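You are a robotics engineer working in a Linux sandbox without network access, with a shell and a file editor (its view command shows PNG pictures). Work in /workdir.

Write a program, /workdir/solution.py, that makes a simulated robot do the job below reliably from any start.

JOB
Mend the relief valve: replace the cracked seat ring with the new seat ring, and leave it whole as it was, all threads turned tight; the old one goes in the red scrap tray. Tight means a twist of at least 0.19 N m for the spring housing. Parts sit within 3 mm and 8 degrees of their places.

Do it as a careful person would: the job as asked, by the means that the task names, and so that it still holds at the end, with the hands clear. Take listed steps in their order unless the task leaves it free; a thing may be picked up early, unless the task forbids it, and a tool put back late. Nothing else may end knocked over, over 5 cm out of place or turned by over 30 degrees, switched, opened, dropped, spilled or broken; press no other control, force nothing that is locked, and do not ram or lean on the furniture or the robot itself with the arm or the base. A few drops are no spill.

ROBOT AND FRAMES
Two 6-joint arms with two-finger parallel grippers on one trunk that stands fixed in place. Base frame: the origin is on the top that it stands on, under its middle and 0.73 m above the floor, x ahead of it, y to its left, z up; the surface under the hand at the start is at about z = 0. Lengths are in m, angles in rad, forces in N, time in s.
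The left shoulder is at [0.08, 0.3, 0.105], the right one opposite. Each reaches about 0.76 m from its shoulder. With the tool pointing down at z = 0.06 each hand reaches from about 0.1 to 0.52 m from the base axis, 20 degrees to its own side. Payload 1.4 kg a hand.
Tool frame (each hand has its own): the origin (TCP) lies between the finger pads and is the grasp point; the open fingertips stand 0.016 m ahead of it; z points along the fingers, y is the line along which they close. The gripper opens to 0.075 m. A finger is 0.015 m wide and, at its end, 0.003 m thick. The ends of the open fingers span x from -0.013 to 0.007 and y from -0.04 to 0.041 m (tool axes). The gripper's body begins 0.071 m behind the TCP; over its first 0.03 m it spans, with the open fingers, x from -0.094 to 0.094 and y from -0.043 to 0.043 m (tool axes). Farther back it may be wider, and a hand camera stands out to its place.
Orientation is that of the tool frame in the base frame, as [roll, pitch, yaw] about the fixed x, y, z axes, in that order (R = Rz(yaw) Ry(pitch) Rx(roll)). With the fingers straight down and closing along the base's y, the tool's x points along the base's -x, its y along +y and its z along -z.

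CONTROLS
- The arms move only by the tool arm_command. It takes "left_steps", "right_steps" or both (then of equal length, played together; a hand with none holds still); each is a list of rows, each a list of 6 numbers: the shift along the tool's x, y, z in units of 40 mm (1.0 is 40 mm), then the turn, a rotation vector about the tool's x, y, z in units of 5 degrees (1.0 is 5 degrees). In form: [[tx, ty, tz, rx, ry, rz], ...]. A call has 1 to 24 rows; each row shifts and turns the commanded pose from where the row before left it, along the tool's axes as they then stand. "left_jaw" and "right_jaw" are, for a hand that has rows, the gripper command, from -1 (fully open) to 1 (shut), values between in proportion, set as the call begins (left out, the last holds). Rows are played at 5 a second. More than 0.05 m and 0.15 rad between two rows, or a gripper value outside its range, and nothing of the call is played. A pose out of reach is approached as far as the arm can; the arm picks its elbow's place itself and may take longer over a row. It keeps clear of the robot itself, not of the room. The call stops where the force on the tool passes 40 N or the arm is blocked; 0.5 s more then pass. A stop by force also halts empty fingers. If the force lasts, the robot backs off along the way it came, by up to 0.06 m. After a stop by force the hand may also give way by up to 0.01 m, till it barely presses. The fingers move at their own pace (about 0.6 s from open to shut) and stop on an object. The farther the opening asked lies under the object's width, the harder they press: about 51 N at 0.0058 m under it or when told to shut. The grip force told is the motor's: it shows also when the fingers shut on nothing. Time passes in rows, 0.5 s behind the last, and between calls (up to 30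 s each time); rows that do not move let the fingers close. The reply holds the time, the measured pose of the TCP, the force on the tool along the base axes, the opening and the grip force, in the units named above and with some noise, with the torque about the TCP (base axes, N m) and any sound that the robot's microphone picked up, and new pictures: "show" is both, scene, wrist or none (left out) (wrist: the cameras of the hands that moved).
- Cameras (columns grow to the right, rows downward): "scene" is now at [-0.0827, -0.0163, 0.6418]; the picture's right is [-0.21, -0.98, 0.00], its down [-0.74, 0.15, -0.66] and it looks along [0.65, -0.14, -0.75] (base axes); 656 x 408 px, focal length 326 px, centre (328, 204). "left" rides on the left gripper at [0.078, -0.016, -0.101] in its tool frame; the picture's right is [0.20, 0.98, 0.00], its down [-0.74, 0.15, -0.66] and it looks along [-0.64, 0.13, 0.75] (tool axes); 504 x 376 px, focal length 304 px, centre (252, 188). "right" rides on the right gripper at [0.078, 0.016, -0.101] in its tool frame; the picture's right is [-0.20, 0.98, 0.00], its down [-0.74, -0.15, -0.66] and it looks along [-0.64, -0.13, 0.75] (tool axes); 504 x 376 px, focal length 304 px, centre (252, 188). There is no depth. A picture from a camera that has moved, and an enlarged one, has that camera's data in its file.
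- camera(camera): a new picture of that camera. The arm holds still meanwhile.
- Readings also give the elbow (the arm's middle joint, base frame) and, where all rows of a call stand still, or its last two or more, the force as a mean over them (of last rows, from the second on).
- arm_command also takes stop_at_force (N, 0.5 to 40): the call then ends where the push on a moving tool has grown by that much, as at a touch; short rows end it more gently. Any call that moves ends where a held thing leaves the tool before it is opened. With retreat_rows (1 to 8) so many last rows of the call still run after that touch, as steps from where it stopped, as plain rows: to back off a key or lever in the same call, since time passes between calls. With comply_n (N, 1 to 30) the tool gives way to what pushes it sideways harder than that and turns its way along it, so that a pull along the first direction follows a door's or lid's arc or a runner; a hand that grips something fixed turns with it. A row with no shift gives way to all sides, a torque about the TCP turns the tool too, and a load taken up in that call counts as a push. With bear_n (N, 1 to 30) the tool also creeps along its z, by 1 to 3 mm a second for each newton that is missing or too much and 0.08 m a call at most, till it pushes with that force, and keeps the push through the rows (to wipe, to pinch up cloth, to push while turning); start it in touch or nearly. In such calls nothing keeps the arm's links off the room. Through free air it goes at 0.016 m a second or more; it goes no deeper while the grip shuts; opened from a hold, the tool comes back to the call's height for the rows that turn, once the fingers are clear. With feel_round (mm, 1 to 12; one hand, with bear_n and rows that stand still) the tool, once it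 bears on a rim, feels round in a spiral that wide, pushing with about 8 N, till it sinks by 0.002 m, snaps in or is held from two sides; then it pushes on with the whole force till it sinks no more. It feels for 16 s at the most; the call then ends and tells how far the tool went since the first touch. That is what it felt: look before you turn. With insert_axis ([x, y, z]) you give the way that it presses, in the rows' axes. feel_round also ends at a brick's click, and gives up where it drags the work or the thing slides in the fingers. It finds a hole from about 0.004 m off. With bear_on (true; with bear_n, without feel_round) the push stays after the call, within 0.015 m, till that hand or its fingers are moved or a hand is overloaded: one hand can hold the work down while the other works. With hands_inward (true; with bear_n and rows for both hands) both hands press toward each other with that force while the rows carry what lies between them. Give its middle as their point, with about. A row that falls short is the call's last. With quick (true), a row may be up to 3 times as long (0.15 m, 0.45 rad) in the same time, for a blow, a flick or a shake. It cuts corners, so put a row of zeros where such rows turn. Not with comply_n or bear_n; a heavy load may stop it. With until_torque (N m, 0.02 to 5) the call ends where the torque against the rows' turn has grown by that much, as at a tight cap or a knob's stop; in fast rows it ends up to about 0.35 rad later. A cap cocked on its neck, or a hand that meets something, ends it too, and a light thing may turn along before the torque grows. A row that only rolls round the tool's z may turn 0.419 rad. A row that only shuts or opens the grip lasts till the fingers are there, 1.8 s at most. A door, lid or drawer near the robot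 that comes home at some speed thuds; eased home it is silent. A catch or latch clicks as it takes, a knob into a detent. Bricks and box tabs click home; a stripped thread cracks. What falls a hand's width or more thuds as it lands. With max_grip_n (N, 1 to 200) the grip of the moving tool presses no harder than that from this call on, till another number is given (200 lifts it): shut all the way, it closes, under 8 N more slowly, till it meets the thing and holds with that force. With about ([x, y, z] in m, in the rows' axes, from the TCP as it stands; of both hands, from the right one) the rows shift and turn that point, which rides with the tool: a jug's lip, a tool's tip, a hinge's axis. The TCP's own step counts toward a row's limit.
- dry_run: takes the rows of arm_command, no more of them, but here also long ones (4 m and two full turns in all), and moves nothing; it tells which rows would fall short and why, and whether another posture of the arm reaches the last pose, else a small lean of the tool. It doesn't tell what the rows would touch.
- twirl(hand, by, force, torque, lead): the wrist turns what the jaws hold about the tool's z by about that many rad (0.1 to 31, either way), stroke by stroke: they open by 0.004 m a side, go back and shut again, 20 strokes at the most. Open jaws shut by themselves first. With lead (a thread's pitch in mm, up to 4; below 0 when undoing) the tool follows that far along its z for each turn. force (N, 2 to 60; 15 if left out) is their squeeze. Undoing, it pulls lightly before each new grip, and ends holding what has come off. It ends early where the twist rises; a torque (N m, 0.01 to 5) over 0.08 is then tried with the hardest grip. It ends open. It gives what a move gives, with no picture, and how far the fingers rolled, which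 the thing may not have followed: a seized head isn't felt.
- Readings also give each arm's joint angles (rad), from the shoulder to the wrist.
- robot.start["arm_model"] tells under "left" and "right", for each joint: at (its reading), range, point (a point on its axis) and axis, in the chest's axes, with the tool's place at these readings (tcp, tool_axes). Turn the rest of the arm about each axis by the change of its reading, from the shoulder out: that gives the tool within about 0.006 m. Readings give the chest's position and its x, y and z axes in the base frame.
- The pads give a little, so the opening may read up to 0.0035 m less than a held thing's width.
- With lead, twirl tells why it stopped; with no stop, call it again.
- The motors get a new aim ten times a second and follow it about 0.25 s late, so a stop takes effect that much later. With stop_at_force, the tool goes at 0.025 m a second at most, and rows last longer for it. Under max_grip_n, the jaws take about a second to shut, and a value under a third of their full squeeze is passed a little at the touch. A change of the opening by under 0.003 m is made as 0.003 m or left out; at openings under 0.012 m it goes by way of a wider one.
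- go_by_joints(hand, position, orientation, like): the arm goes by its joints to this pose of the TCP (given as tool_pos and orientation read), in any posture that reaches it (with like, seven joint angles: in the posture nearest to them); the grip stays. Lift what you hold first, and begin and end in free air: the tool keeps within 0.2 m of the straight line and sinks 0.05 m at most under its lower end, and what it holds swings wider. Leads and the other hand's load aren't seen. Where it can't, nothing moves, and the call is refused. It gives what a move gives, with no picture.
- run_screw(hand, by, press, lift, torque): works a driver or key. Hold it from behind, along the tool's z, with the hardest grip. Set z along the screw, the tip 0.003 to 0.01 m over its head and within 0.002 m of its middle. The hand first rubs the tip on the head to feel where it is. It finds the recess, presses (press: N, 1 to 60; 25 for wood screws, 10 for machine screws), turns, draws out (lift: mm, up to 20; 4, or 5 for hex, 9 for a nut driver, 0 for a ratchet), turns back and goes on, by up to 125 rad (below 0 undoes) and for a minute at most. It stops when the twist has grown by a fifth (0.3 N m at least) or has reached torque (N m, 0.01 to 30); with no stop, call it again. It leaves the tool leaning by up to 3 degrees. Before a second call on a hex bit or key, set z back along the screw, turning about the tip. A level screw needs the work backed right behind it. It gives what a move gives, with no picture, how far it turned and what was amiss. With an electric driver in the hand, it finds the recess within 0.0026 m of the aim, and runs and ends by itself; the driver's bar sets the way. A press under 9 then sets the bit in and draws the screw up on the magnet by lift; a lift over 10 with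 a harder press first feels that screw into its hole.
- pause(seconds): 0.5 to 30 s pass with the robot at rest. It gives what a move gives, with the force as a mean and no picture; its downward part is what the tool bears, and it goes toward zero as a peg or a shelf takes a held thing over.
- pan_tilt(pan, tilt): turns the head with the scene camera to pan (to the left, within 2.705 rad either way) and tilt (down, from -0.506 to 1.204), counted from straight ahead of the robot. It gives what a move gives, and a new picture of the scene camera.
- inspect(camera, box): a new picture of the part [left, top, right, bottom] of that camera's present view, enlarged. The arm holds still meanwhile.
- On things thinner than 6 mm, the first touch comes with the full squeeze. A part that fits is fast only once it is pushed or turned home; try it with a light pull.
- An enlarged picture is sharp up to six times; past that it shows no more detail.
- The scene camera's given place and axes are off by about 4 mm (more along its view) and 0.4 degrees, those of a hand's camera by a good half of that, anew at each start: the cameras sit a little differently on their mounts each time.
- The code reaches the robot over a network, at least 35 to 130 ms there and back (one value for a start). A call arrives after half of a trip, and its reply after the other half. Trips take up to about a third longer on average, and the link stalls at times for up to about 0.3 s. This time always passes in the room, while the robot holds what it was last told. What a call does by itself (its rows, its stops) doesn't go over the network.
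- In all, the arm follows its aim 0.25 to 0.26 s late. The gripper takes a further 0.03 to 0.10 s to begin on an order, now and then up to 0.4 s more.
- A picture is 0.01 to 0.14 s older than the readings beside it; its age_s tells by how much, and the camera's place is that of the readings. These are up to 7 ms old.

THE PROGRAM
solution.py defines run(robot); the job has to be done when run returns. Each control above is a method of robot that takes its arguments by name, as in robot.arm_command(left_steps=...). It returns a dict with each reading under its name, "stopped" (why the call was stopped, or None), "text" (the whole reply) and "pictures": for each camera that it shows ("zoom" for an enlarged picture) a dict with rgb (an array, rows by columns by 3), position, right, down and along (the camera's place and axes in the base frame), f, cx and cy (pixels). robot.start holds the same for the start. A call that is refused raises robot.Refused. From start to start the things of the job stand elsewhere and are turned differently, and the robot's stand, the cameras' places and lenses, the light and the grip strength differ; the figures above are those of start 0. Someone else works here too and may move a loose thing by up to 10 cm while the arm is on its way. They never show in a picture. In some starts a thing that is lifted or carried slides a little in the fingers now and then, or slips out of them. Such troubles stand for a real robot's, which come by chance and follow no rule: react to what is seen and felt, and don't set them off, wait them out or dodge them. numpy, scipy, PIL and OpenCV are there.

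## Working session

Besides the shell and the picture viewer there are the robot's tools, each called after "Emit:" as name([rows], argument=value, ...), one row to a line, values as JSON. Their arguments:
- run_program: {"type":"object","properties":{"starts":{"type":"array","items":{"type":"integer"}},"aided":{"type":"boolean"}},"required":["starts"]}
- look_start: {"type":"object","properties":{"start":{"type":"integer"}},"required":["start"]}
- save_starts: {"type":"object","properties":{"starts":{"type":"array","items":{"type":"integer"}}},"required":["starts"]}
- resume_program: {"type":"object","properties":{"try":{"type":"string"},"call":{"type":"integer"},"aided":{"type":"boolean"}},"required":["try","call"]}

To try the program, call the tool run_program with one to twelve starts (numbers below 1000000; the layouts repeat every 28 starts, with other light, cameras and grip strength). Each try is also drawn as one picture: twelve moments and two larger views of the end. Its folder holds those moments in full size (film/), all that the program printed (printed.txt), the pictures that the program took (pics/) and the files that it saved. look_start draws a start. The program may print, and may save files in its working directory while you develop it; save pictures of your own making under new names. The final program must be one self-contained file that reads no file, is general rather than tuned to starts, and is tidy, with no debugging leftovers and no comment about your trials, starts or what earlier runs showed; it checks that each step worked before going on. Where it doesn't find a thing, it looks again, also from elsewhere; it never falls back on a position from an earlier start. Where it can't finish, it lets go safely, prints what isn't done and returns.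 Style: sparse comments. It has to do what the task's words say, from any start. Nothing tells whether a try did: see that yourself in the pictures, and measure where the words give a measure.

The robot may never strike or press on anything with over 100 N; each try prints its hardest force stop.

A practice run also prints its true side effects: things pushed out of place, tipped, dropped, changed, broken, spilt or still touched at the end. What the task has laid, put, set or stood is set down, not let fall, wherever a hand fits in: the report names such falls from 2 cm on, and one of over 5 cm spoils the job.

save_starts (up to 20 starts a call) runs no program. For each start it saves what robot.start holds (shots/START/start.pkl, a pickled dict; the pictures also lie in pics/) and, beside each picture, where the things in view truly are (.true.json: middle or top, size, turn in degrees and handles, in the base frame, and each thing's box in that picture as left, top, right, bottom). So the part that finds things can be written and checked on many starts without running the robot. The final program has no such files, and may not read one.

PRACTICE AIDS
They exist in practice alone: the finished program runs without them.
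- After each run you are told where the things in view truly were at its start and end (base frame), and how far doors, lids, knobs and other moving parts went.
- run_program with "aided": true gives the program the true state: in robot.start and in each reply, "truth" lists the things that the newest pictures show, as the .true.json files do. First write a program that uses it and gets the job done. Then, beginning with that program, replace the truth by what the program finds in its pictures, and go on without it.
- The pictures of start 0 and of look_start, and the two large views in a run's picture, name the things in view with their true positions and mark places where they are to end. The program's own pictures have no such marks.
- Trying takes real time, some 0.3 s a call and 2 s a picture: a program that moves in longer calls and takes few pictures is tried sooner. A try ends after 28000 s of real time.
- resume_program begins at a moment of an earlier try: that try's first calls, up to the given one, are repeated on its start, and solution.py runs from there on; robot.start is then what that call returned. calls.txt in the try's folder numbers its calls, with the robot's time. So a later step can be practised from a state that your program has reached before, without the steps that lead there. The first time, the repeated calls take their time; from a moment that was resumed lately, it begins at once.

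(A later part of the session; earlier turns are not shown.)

View /workdir/tmp/a.png

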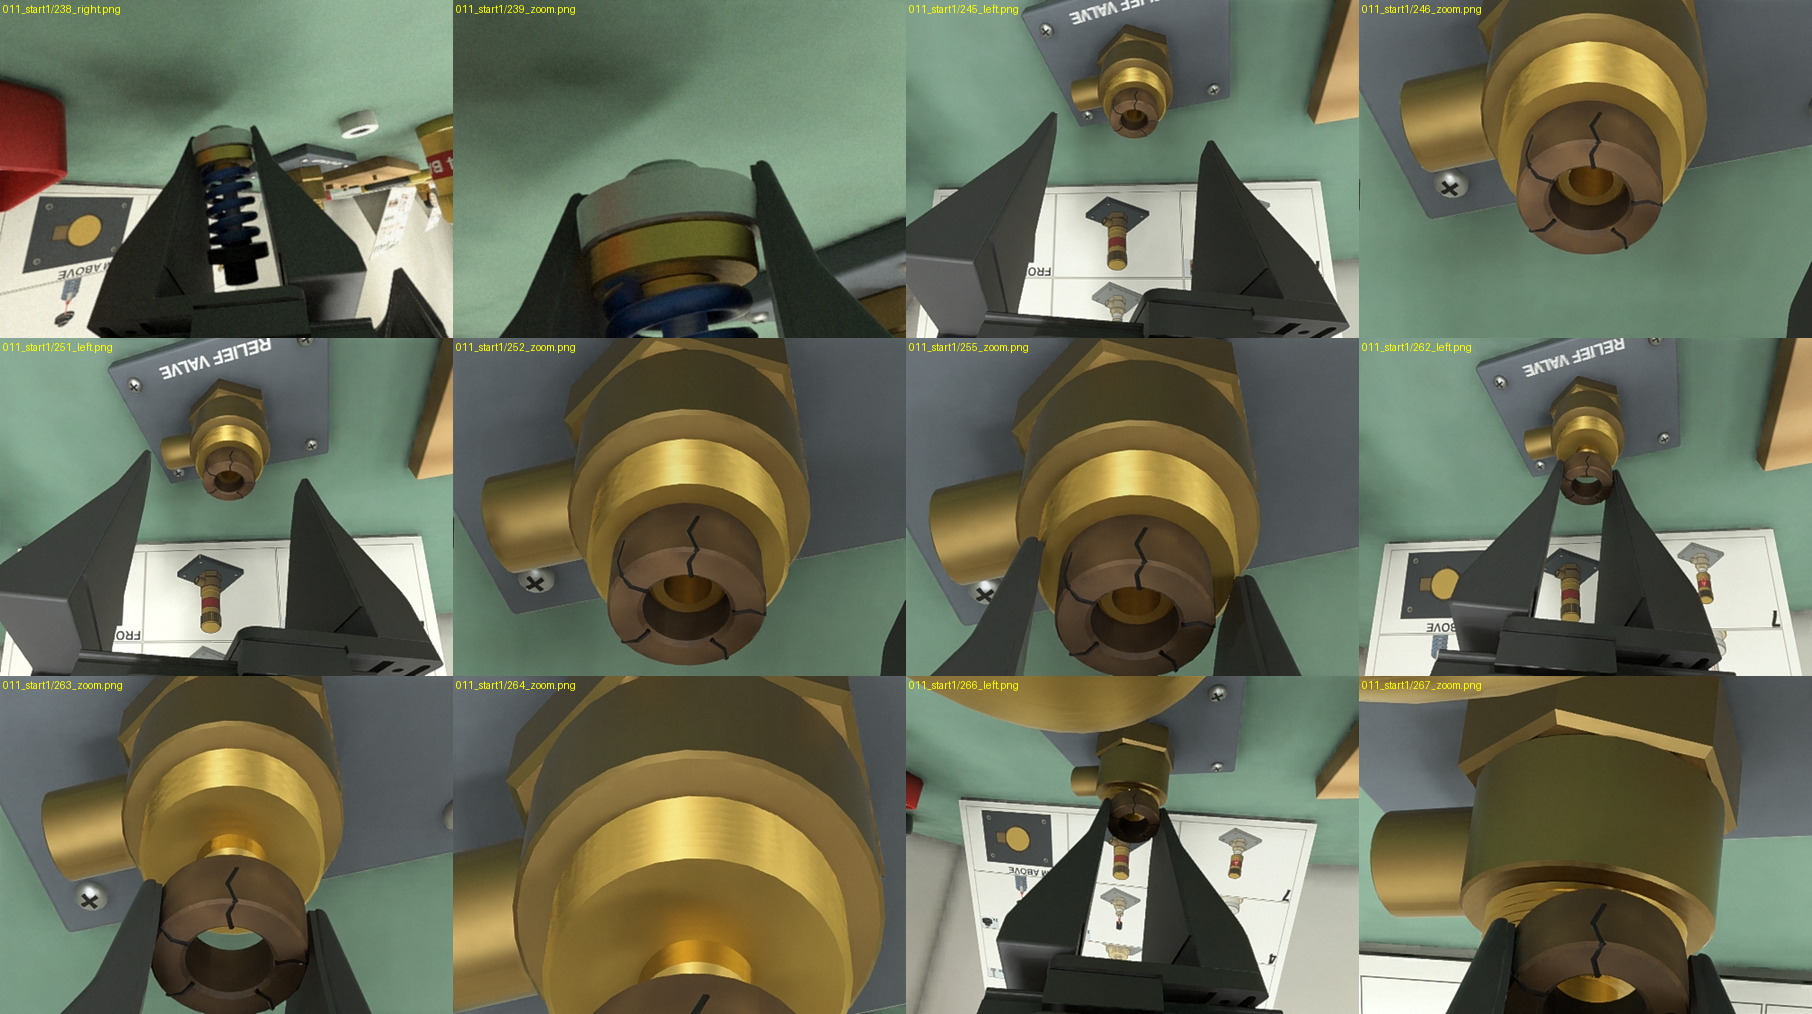

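```bash
cd /workdir && ls && cat dev.py kin.py vt.py mont.py && ls runs shots
```

```text
__pycache__
dev.py
kin.py
mont.py
pics
runs
shots
solution.py
start0
tmp
vt.py
import numpy as np, pickle, os
from scipy.spatial.transform import Rotation as Rot
np.set_printoptions(precision=4,suppress=True,linewidth=150)
def rv(v): return Rot.from_rotvec(v).as_matrix()
def logR(R): return Rot.from_matrix(R).as_rotvec()
def toolR(az,tilt,roll=0):
    return rv([0,0,az])@rv([0,-tilt,0])@np.diag([-1,1,-1.])@rv([0,0,roll])
class Arm:
    def __init__(s,robot,hand):
        s.robot,s.hand=robot,hand
        s.r=robot.start; s.pc,s.Rc=s.pose()
        s.base=np.array([0.06,0.3 if hand=='left' else -0.3])
    def pose(s):
        return np.array(s.r[s.hand+'_tool_pos']),Rot.from_euler('xyz',s.r[s.hand+'_orientation']).as_matrix()
    def az(s,p): return np.arctan2(p[1]-s.base[1],p[0]-s.base[0])
    def show(s,tag=''):
        p,R=s.pose();h=s.hand
        print(tag,'t',s.r['time'],'p',p,'err mm',(p-s.pc)*1e3,'rot deg',np.degrees(logR(R@s.Rc.T)).round(2),'F',s.r[h+'_ft_force'],'M',s.r[h+'_moment'],'open',s.r[h+'_opening'],s.r[h+'_grip_force'],'q',s.r[h+'_joint angles'],'stop',s.r['stopped'])
    def rows(s,rows,jaw=None,**kw):
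        if jaw is not None: kw[s.hand+'_jaw']=jaw
        s.r=s.robot.arm_command(**{s.hand+'_steps':[list(map(float,r)) for r in rows]},**kw)
        return s.r
    def move(s,p,R=None,step=0.03,rstep=0.1,hold=0,**kw):
        p=np.array(p,float);R=s.Rc if R is None else R
        w=logR(s.Rc.T@R)
        n=int(max(1,np.ceil(np.linalg.norm(p-s.pc)/step),np.ceil(np.linalg.norm(w)/rstep)))
        rows=[np.r_[(s.Rc@rv(w*i/n)).T@(p-s.pc)/n/0.04,np.degrees(w/n)/5] for i in range(n)]+[np.zeros(6)]*hold
        s.pc,s.Rc=p,R
        for i in range(0,len(rows),24): s.rows(rows[i:i+24],**kw)
        return s.r
    def go(s,p,R=None,n=3,tol=0.0007,**kw):
        p=np.array(p,float);R=s.Rc if R is None else R
        s.move(p,R,**kw)
        for i in range(n):
            q,Q=s.pose()
            if np.linalg.norm(p-q)<tol: break
            s.move(s.pc+0.8*(p-q),rv(0.5*logR(R@Q.T))@s.Rc)
    def sync(s): s.pc,s.Rc=s.pose()
    def truth(s):
        for t in s.r.get('truth',[]):
            if any(w in t['name'] for w in ('housing','ring','plate','poppet','spring','stem','seat','disc')) and 'clamp' not in t['name']: print('   T',t)
import numpy as np, pickle
from scipy.spatial.transform import Rotation as Rot
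from scipy.optimize import least_squares
IDX=[0,1,3,4,5,6]
class Kin:
    def __init__(s,start,hand):
        m=start['arm_model'][hand]
        s.at=np.array(m['at'])[IDX]; s.rng=np.array(m['range'])[IDX]
        c=np.array(start['chest position'])
        s.pt=np.array(m['point'])[IDX]+c; s.ax=np.array(m['axis'])[IDX]; s.ax/=np.linalg.norm(s.ax,axis=1)[:,None]
        s.tcp=np.array(m['tcp'])+c; s.R=Rot.from_matrix(np.array(m['tool_axes']).T).as_matrix()
    def fk(s,q):
        p=s.tcp.copy();R=s.R.copy()
        for i in range(5,-1,-1):
            r=Rot.from_rotvec(s.ax[i]*(q[i]-s.at[i])).as_matrix()
            p=s.pt[i]+r@(p-s.pt[i]);R=r@R
        return p,R
    def ik(s,p,R,q0=None,margin=0.0):
        def f(q):
            a,b=s.fk(q)
            return np.r_[(a-p),0.2*Rot.from_matrix(b@R.T).as_rotvec()]
        lo,hi=s.rng[:,0]+margin,s.rng[:,1]-margin
        r=least_squares(f,np.clip(s.at if q0 is None else q0,lo+1e-6,hi-1e-6),bounds=(lo,hi))
        return r.x,np.linalg.norm(r.fun)
def toolR(az,tilt,roll=0):
    # fingers lean outward (toward azimuth az) by tilt; camera side outward at roll 0
    R0=np.array([[1,0,0],[0,-1,0],[0,0,-1.]])
    return Rot.from_euler('z',az).as_matrix()@Rot.from_euler('y',-tilt).as_matrix()@np.diag([-1,1,-1.])@Rot.from_euler('z',roll).as_matrix()
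if __name__=='__main__':
    st=pickle.load(open('shots/0/start.pkl','rb'))
    for hand,xy in (('right',(0.33,-0.02)),('left',(0.33,-0.02)),('left',(0.33,0.18)),('right',(0.33,0.18))):
        k=Kin(st,hand)
        az=np.arctan2(xy[1]-k.pt[0][1],xy[0]-k.pt[0][0])
        print(hand,xy,'az',np.degrees(az))
        for t in (0,3,6,10,15,20,30,45,60,75,90):
            ok=[z for z in np.arange(0,0.4,0.005) if k.ik(np.r_[xy,z],toolR(az,np.radians(t)))[1]<2e-4]
            print('  tilt',t,(round(min(ok),3),round(max(ok),3)) if ok else None)
import json,numpy as np,cv2
from PIL import Image
def load(f):
    d=json.load(open(f.replace('.png','.json')))
    d={k:(np.array(v) if isinstance(v,list) else v) for k,v in d.items()}
    d['rgb']=np.array(Image.open(f).convert('RGB'));return d
def bp(c,u,v,z):
    d=c['along']+c['right']*(u-c['cx'])/c['f']+c['down']*(v-c['cy'])/c['f']
    return c['position']+d*(z-c['position'][2])/d[2]
import sys
from PIL import Image, ImageDraw
def mont(fs,out,cols=2,scale=1.0,label=True):
    ims=[Image.open(f).convert('RGB') for f in fs]
    ims=[i.resize((int(i.width*scale),int(i.height*scale)),Image.LANCZOS) for i in ims]
    w=max(i.width for i in ims);h=max(i.height for i in ims)
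    rows=(len(ims)+cols-1)//cols
    M=Image.new('RGB',(w*cols,h*rows))
    for k,i in enumerate(ims):
        if label: ImageDraw.Draw(i).text((3,3),'/'.join(fs[k].split('/')[-3::2]),fill=(255,255,0))
        M.paste(i,((k%cols)*w,(k//cols)*h))
    M.save(out)
if __name__=='__main__':
    mont(sys.argv[4:],sys.argv[1],int(sys.argv[2]),float(sys.argv[3]))
runs:
002_start0
003_start1
004_start1
005_start1
006_start1
007_start1
008_start2
008_start3
009_start1
010_start1
011_start1

shots:
0
1
10
11
12
13
2
3
4
5
6
7
8
9
```

```bash
cd /workdir && cat shots/0/pics/*scene*.true.json | head -150; ls shots/0/pics
```

```text
{"time_s": 0.0, "things": [{"name": "spring housing", "centre": [0.33, -0.02, 0.097], "size": [0.045, 0.045, 0.093], "yaw": -90.0, "tilt": 0, "foot_top_z": [0.05, 0.143], "box": [275, 207, 300, 249]}, {"name": "scrap", "top": [0.259, -0.209, 0.004], "size": [0.124, 0.094], "yaw": -99.0}, {"name": "small parts board", "centre": [0.34, 0.2, 0.015], "size": [0.2, 0.14, 0.03], "yaw": -90.0, "tilt": 0, "foot_top_z": [0.0, 0.03], "box": [138, 231, 240, 305]}, {"name": "red scrap tray", "centre": [0.259, -0.209, 0.018], "size": [0.13, 0.1, 0.035], "yaw": -99.0, "tilt": 0, "foot_top_z": [0.0, 0.035], "box": [350, 236, 417, 286]}, {"name": "hex key set", "centre": [0.54, 0.4, 0.014], "size": [0.105, 0.036, 0.028], "yaw": -80.0, "tilt": 0, "foot_top_z": [0.0, 0.028], "box": [109, 197, 139, 220]}, {"name": "spring clamp", "centre": [0.369, 0.5, 0.012], "size": [0.152, 0.043, 0.023], "yaw": -20.0, "tilt": 1, "foot_top_z": [-0.001, 0.026], "handles": [[0.327, 0.492, 0.012]], "box": [51, 248, 76, 281]}, {"name": "ear defenders", "centre": [0.42, -0.51, 0.041], "size": [0.126, 0.191, 0.082], "yaw": -78.0, "tilt": 0, "foot_top_z": [0.0, 0.082], "handles": [[0.508, -0.491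, 0.017]], "box": [441, 164, 459, 204]}, {"name": "relief valve leaflet", "centre": [0.572, -0.092, 0.133], "size": [0.42, 0.193, 0.265], "yaw": -87.0, "tilt": 0, "foot_top_z": [0.0, 0.265], "box": [200, 66, 387, 217]}]}000_left.json
000_left.png
000_left.true.json
000_right.json
000_right.png
000_right.true.json
000_scene.json
000_scene.png
000_scene.true.json
```

```bash
cd /workdir && python mont.py tmp/m.png 2 1.0 shots/1/pics/000_scene.png shots/2/pics/000_scene.png shots/3/pics/000_scene.png shots/4/pics/000_scene.png shots/5/pics/000_scene.png shots/6/pics/000_scene.png; ls runs/*/pics | head -150; cat solution.py
```

```text
runs/002_start0/pics:
000_left.json
000_left.png
000_right.json
000_right.png
000_scene.json
000_scene.png
001_zoom.json
001_zoom.png
002_zoom.json
002_zoom.png
003_zoom.json
003_zoom.png
004_zoom.json
004_zoom.png
005_zoom.json
005_zoom.png
006_zoom.json
006_zoom.png
007_zoom.json
007_zoom.png
008_zoom.json
008_zoom.png
009_zoom.json
009_zoom.png
010_zoom.json
010_zoom.png

runs/003_start1/pics:
000_left.json
000_left.png
000_right.json
000_right.png
000_scene.json
000_scene.png
005_left.json
005_left.png
005_scene.json
005_scene.png
009_left.json
009_left.png
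009_scene.json
009_scene.png
010_left.json
010_left.png
010_scene.json
010_scene.png
011_left.json
011_left.png
011_scene.json
011_scene.png
064_left.json
064_left.png
064_scene.json
064_scene.png

runs/004_start1/pics:
000_left.json
000_left.png
000_right.json
000_right.png
000_scene.json
000_scene.png
009_left.json
009_left.png
010_left.json
010_left.png
014_left.json
014_left.png
015_scene.json
015_scene.png
018_left.json
018_left.png
019_scene.json
019_scene.png
022_left.json
022_left.png
023_scene.json
023_scene.png

runs/005_start1/pics:
000_left.json
000_left.png
000_right.json
000_right.png
000_scene.json
000_scene.png
018_left.json
018_left.png
030_left.json
030_left.png
042_left.json
042_left.png
054_left.json
054_left.png
066_left.json
066_left.png
078_left.json
078_left.png
090_left.json
090_left.png

runs/006_start1/pics:
091_left.json
091_left.png
093_left.json
093_left.png
104_left.json
104_left.png
116_left.json
116_left.png
126_left.json
126_left.png
137_left.json
137_left.png
148_left.json
148_left.png
151_left.json
151_left.png
151_scene.json
151_scene.png

runs/007_start1/pics:
153_left.json
153_left.png
153_scene.json
153_scene.png
158_left.json
158_left.png
159_left.json
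159_left.png
160_left.json
160_left.png
161_zoom.json
161_zoom.png
162_left.json
162_left.png
163_zoom.json
163_zoom.png
164_left.json
164_left.png
165_zoom.json
165_zoom.png
166_left.json
166_left.png
168_zoom.json
168_zoom.png
169_left.json
169_left.png
170_zoom.json
import sys,os
sys.path.insert(0,'/workdir')
from dev import *
def run(robot):
    V=np.array([0.33,0.18])
    a=Arm(robot,'left');b=Arm(robot,'right')
    az=b.az(V);u=np.array([np.cos(az),np.sin(az)])
    a.pc=np.r_[0.3,0.33,0.17];a.Rc=toolR(-0.2,0.3)
    b.pc=np.r_[V-0.06*u,0.16];b.Rc=toolR(az,0.7)
    S=np.array([0.2,-0.16]);S=np.array([0.27,-0.02])
    b.move(np.r_[S,0.1],toolR(b.az(S),0.62),step=0.01)
    b.move(np.r_[S,0.03],step=0.01,show='wrist');b.show();b.truth()
    robot.inspect(camera='right',box=[168,80,336,205])
    az=a.az(V);u=np.array([np.cos(az),np.sin(az)])
    a.move(np.r_[V,0.14],toolR(az,0.15))
    a.go(np.r_[V,0.10]);a.show();robot.camera(camera='left');robot.inspect(camera='left',box=[168,60,336,185])
    a.go(np.r_[V-0.002*u,0.080]);a.show();robot.camera(camera='left');robot.inspect(camera='left',box=[168,60,336,185])
    a.rows([np.zeros(6)]*2,jaw=1,max_grip_n=15);a.show('grip');robot.inspect(camera='left',box=[168,60,336,185])
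    for i in range(6):
        a.move(a.pc+[0,0,0.005]);a.show('up')
    a.r=robot.camera(camera='left');a.truth();robot.inspect(camera='left',box=[168,60,336,185]);robot.inspect(camera='left',box=[200,60,300,135])
    a.move(a.pc+np.r_[-0.03*u,-0.02],toolR(az,0.6));a.r=robot.camera(camera='left');robot.inspect(camera='left',box=[180,60,320,165])
```

View /workdir/tmp/m.png

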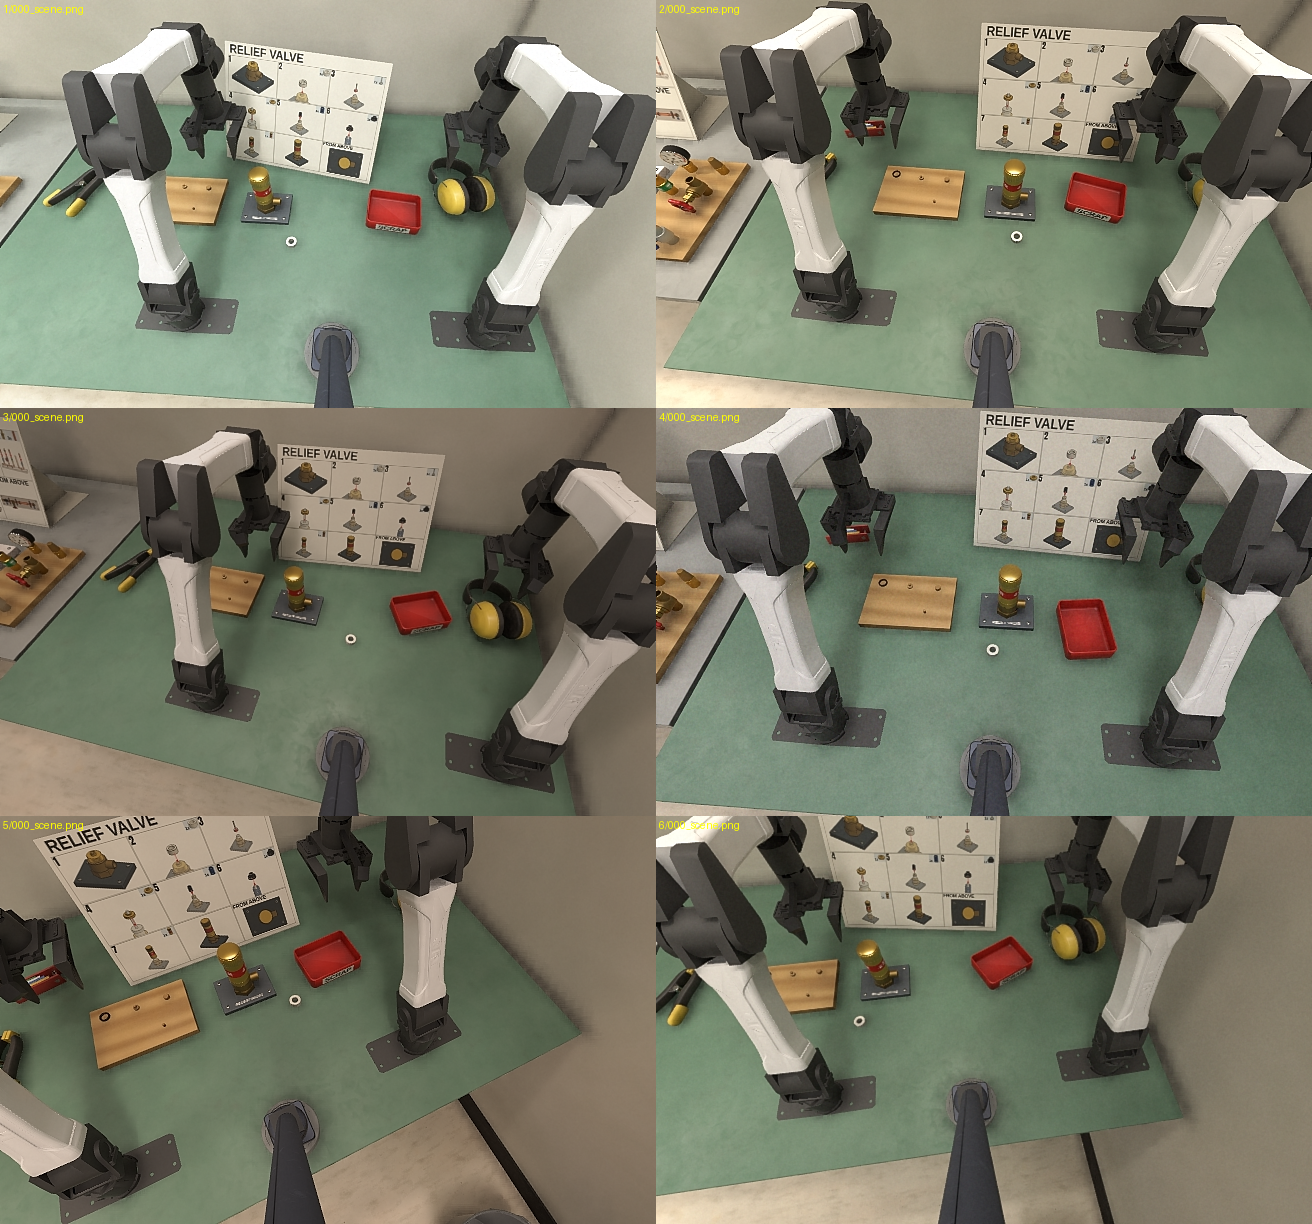

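```bash
cd /workdir && ls runs/009_start1/pics runs/010_start1/pics runs/011_start1/pics runs/008_start2/pics | grep png | tr '\n' ' '; python mont.py tmp/m.png 3 1.0 $(ls runs/011_start1/pics/*.png | head -12)
```

```text
000_left.png 000_right.png 000_scene.png 181_zoom.png 191_left.png 193_left.png 193_scene.png 198_right.png 199_zoom.png 200_zoom.png 205_right.png 206_zoom.png 207_zoom.png 212_right.png 213_zoom.png 214_zoom.png 215_left.png 215_scene.png 216_zoom.png 219_zoom.png 221_zoom.png 222_zoom.png 223_right.png 225_zoom.png 232_right.png 233_zoom.png 235_right.png 235_scene.png 237_left.png 238_zoom.png 239_zoom.png 240_zoom.png 242_left.png 243_zoom.png 236_right.png 236_scene.png 238_right.png 239_zoom.png 245_left.png 246_zoom.png 251_left.png 252_zoom.png 255_zoom.png 262_left.png 263_zoom.png 264_zoom.png 266_left.png 267_zoom.png 
```

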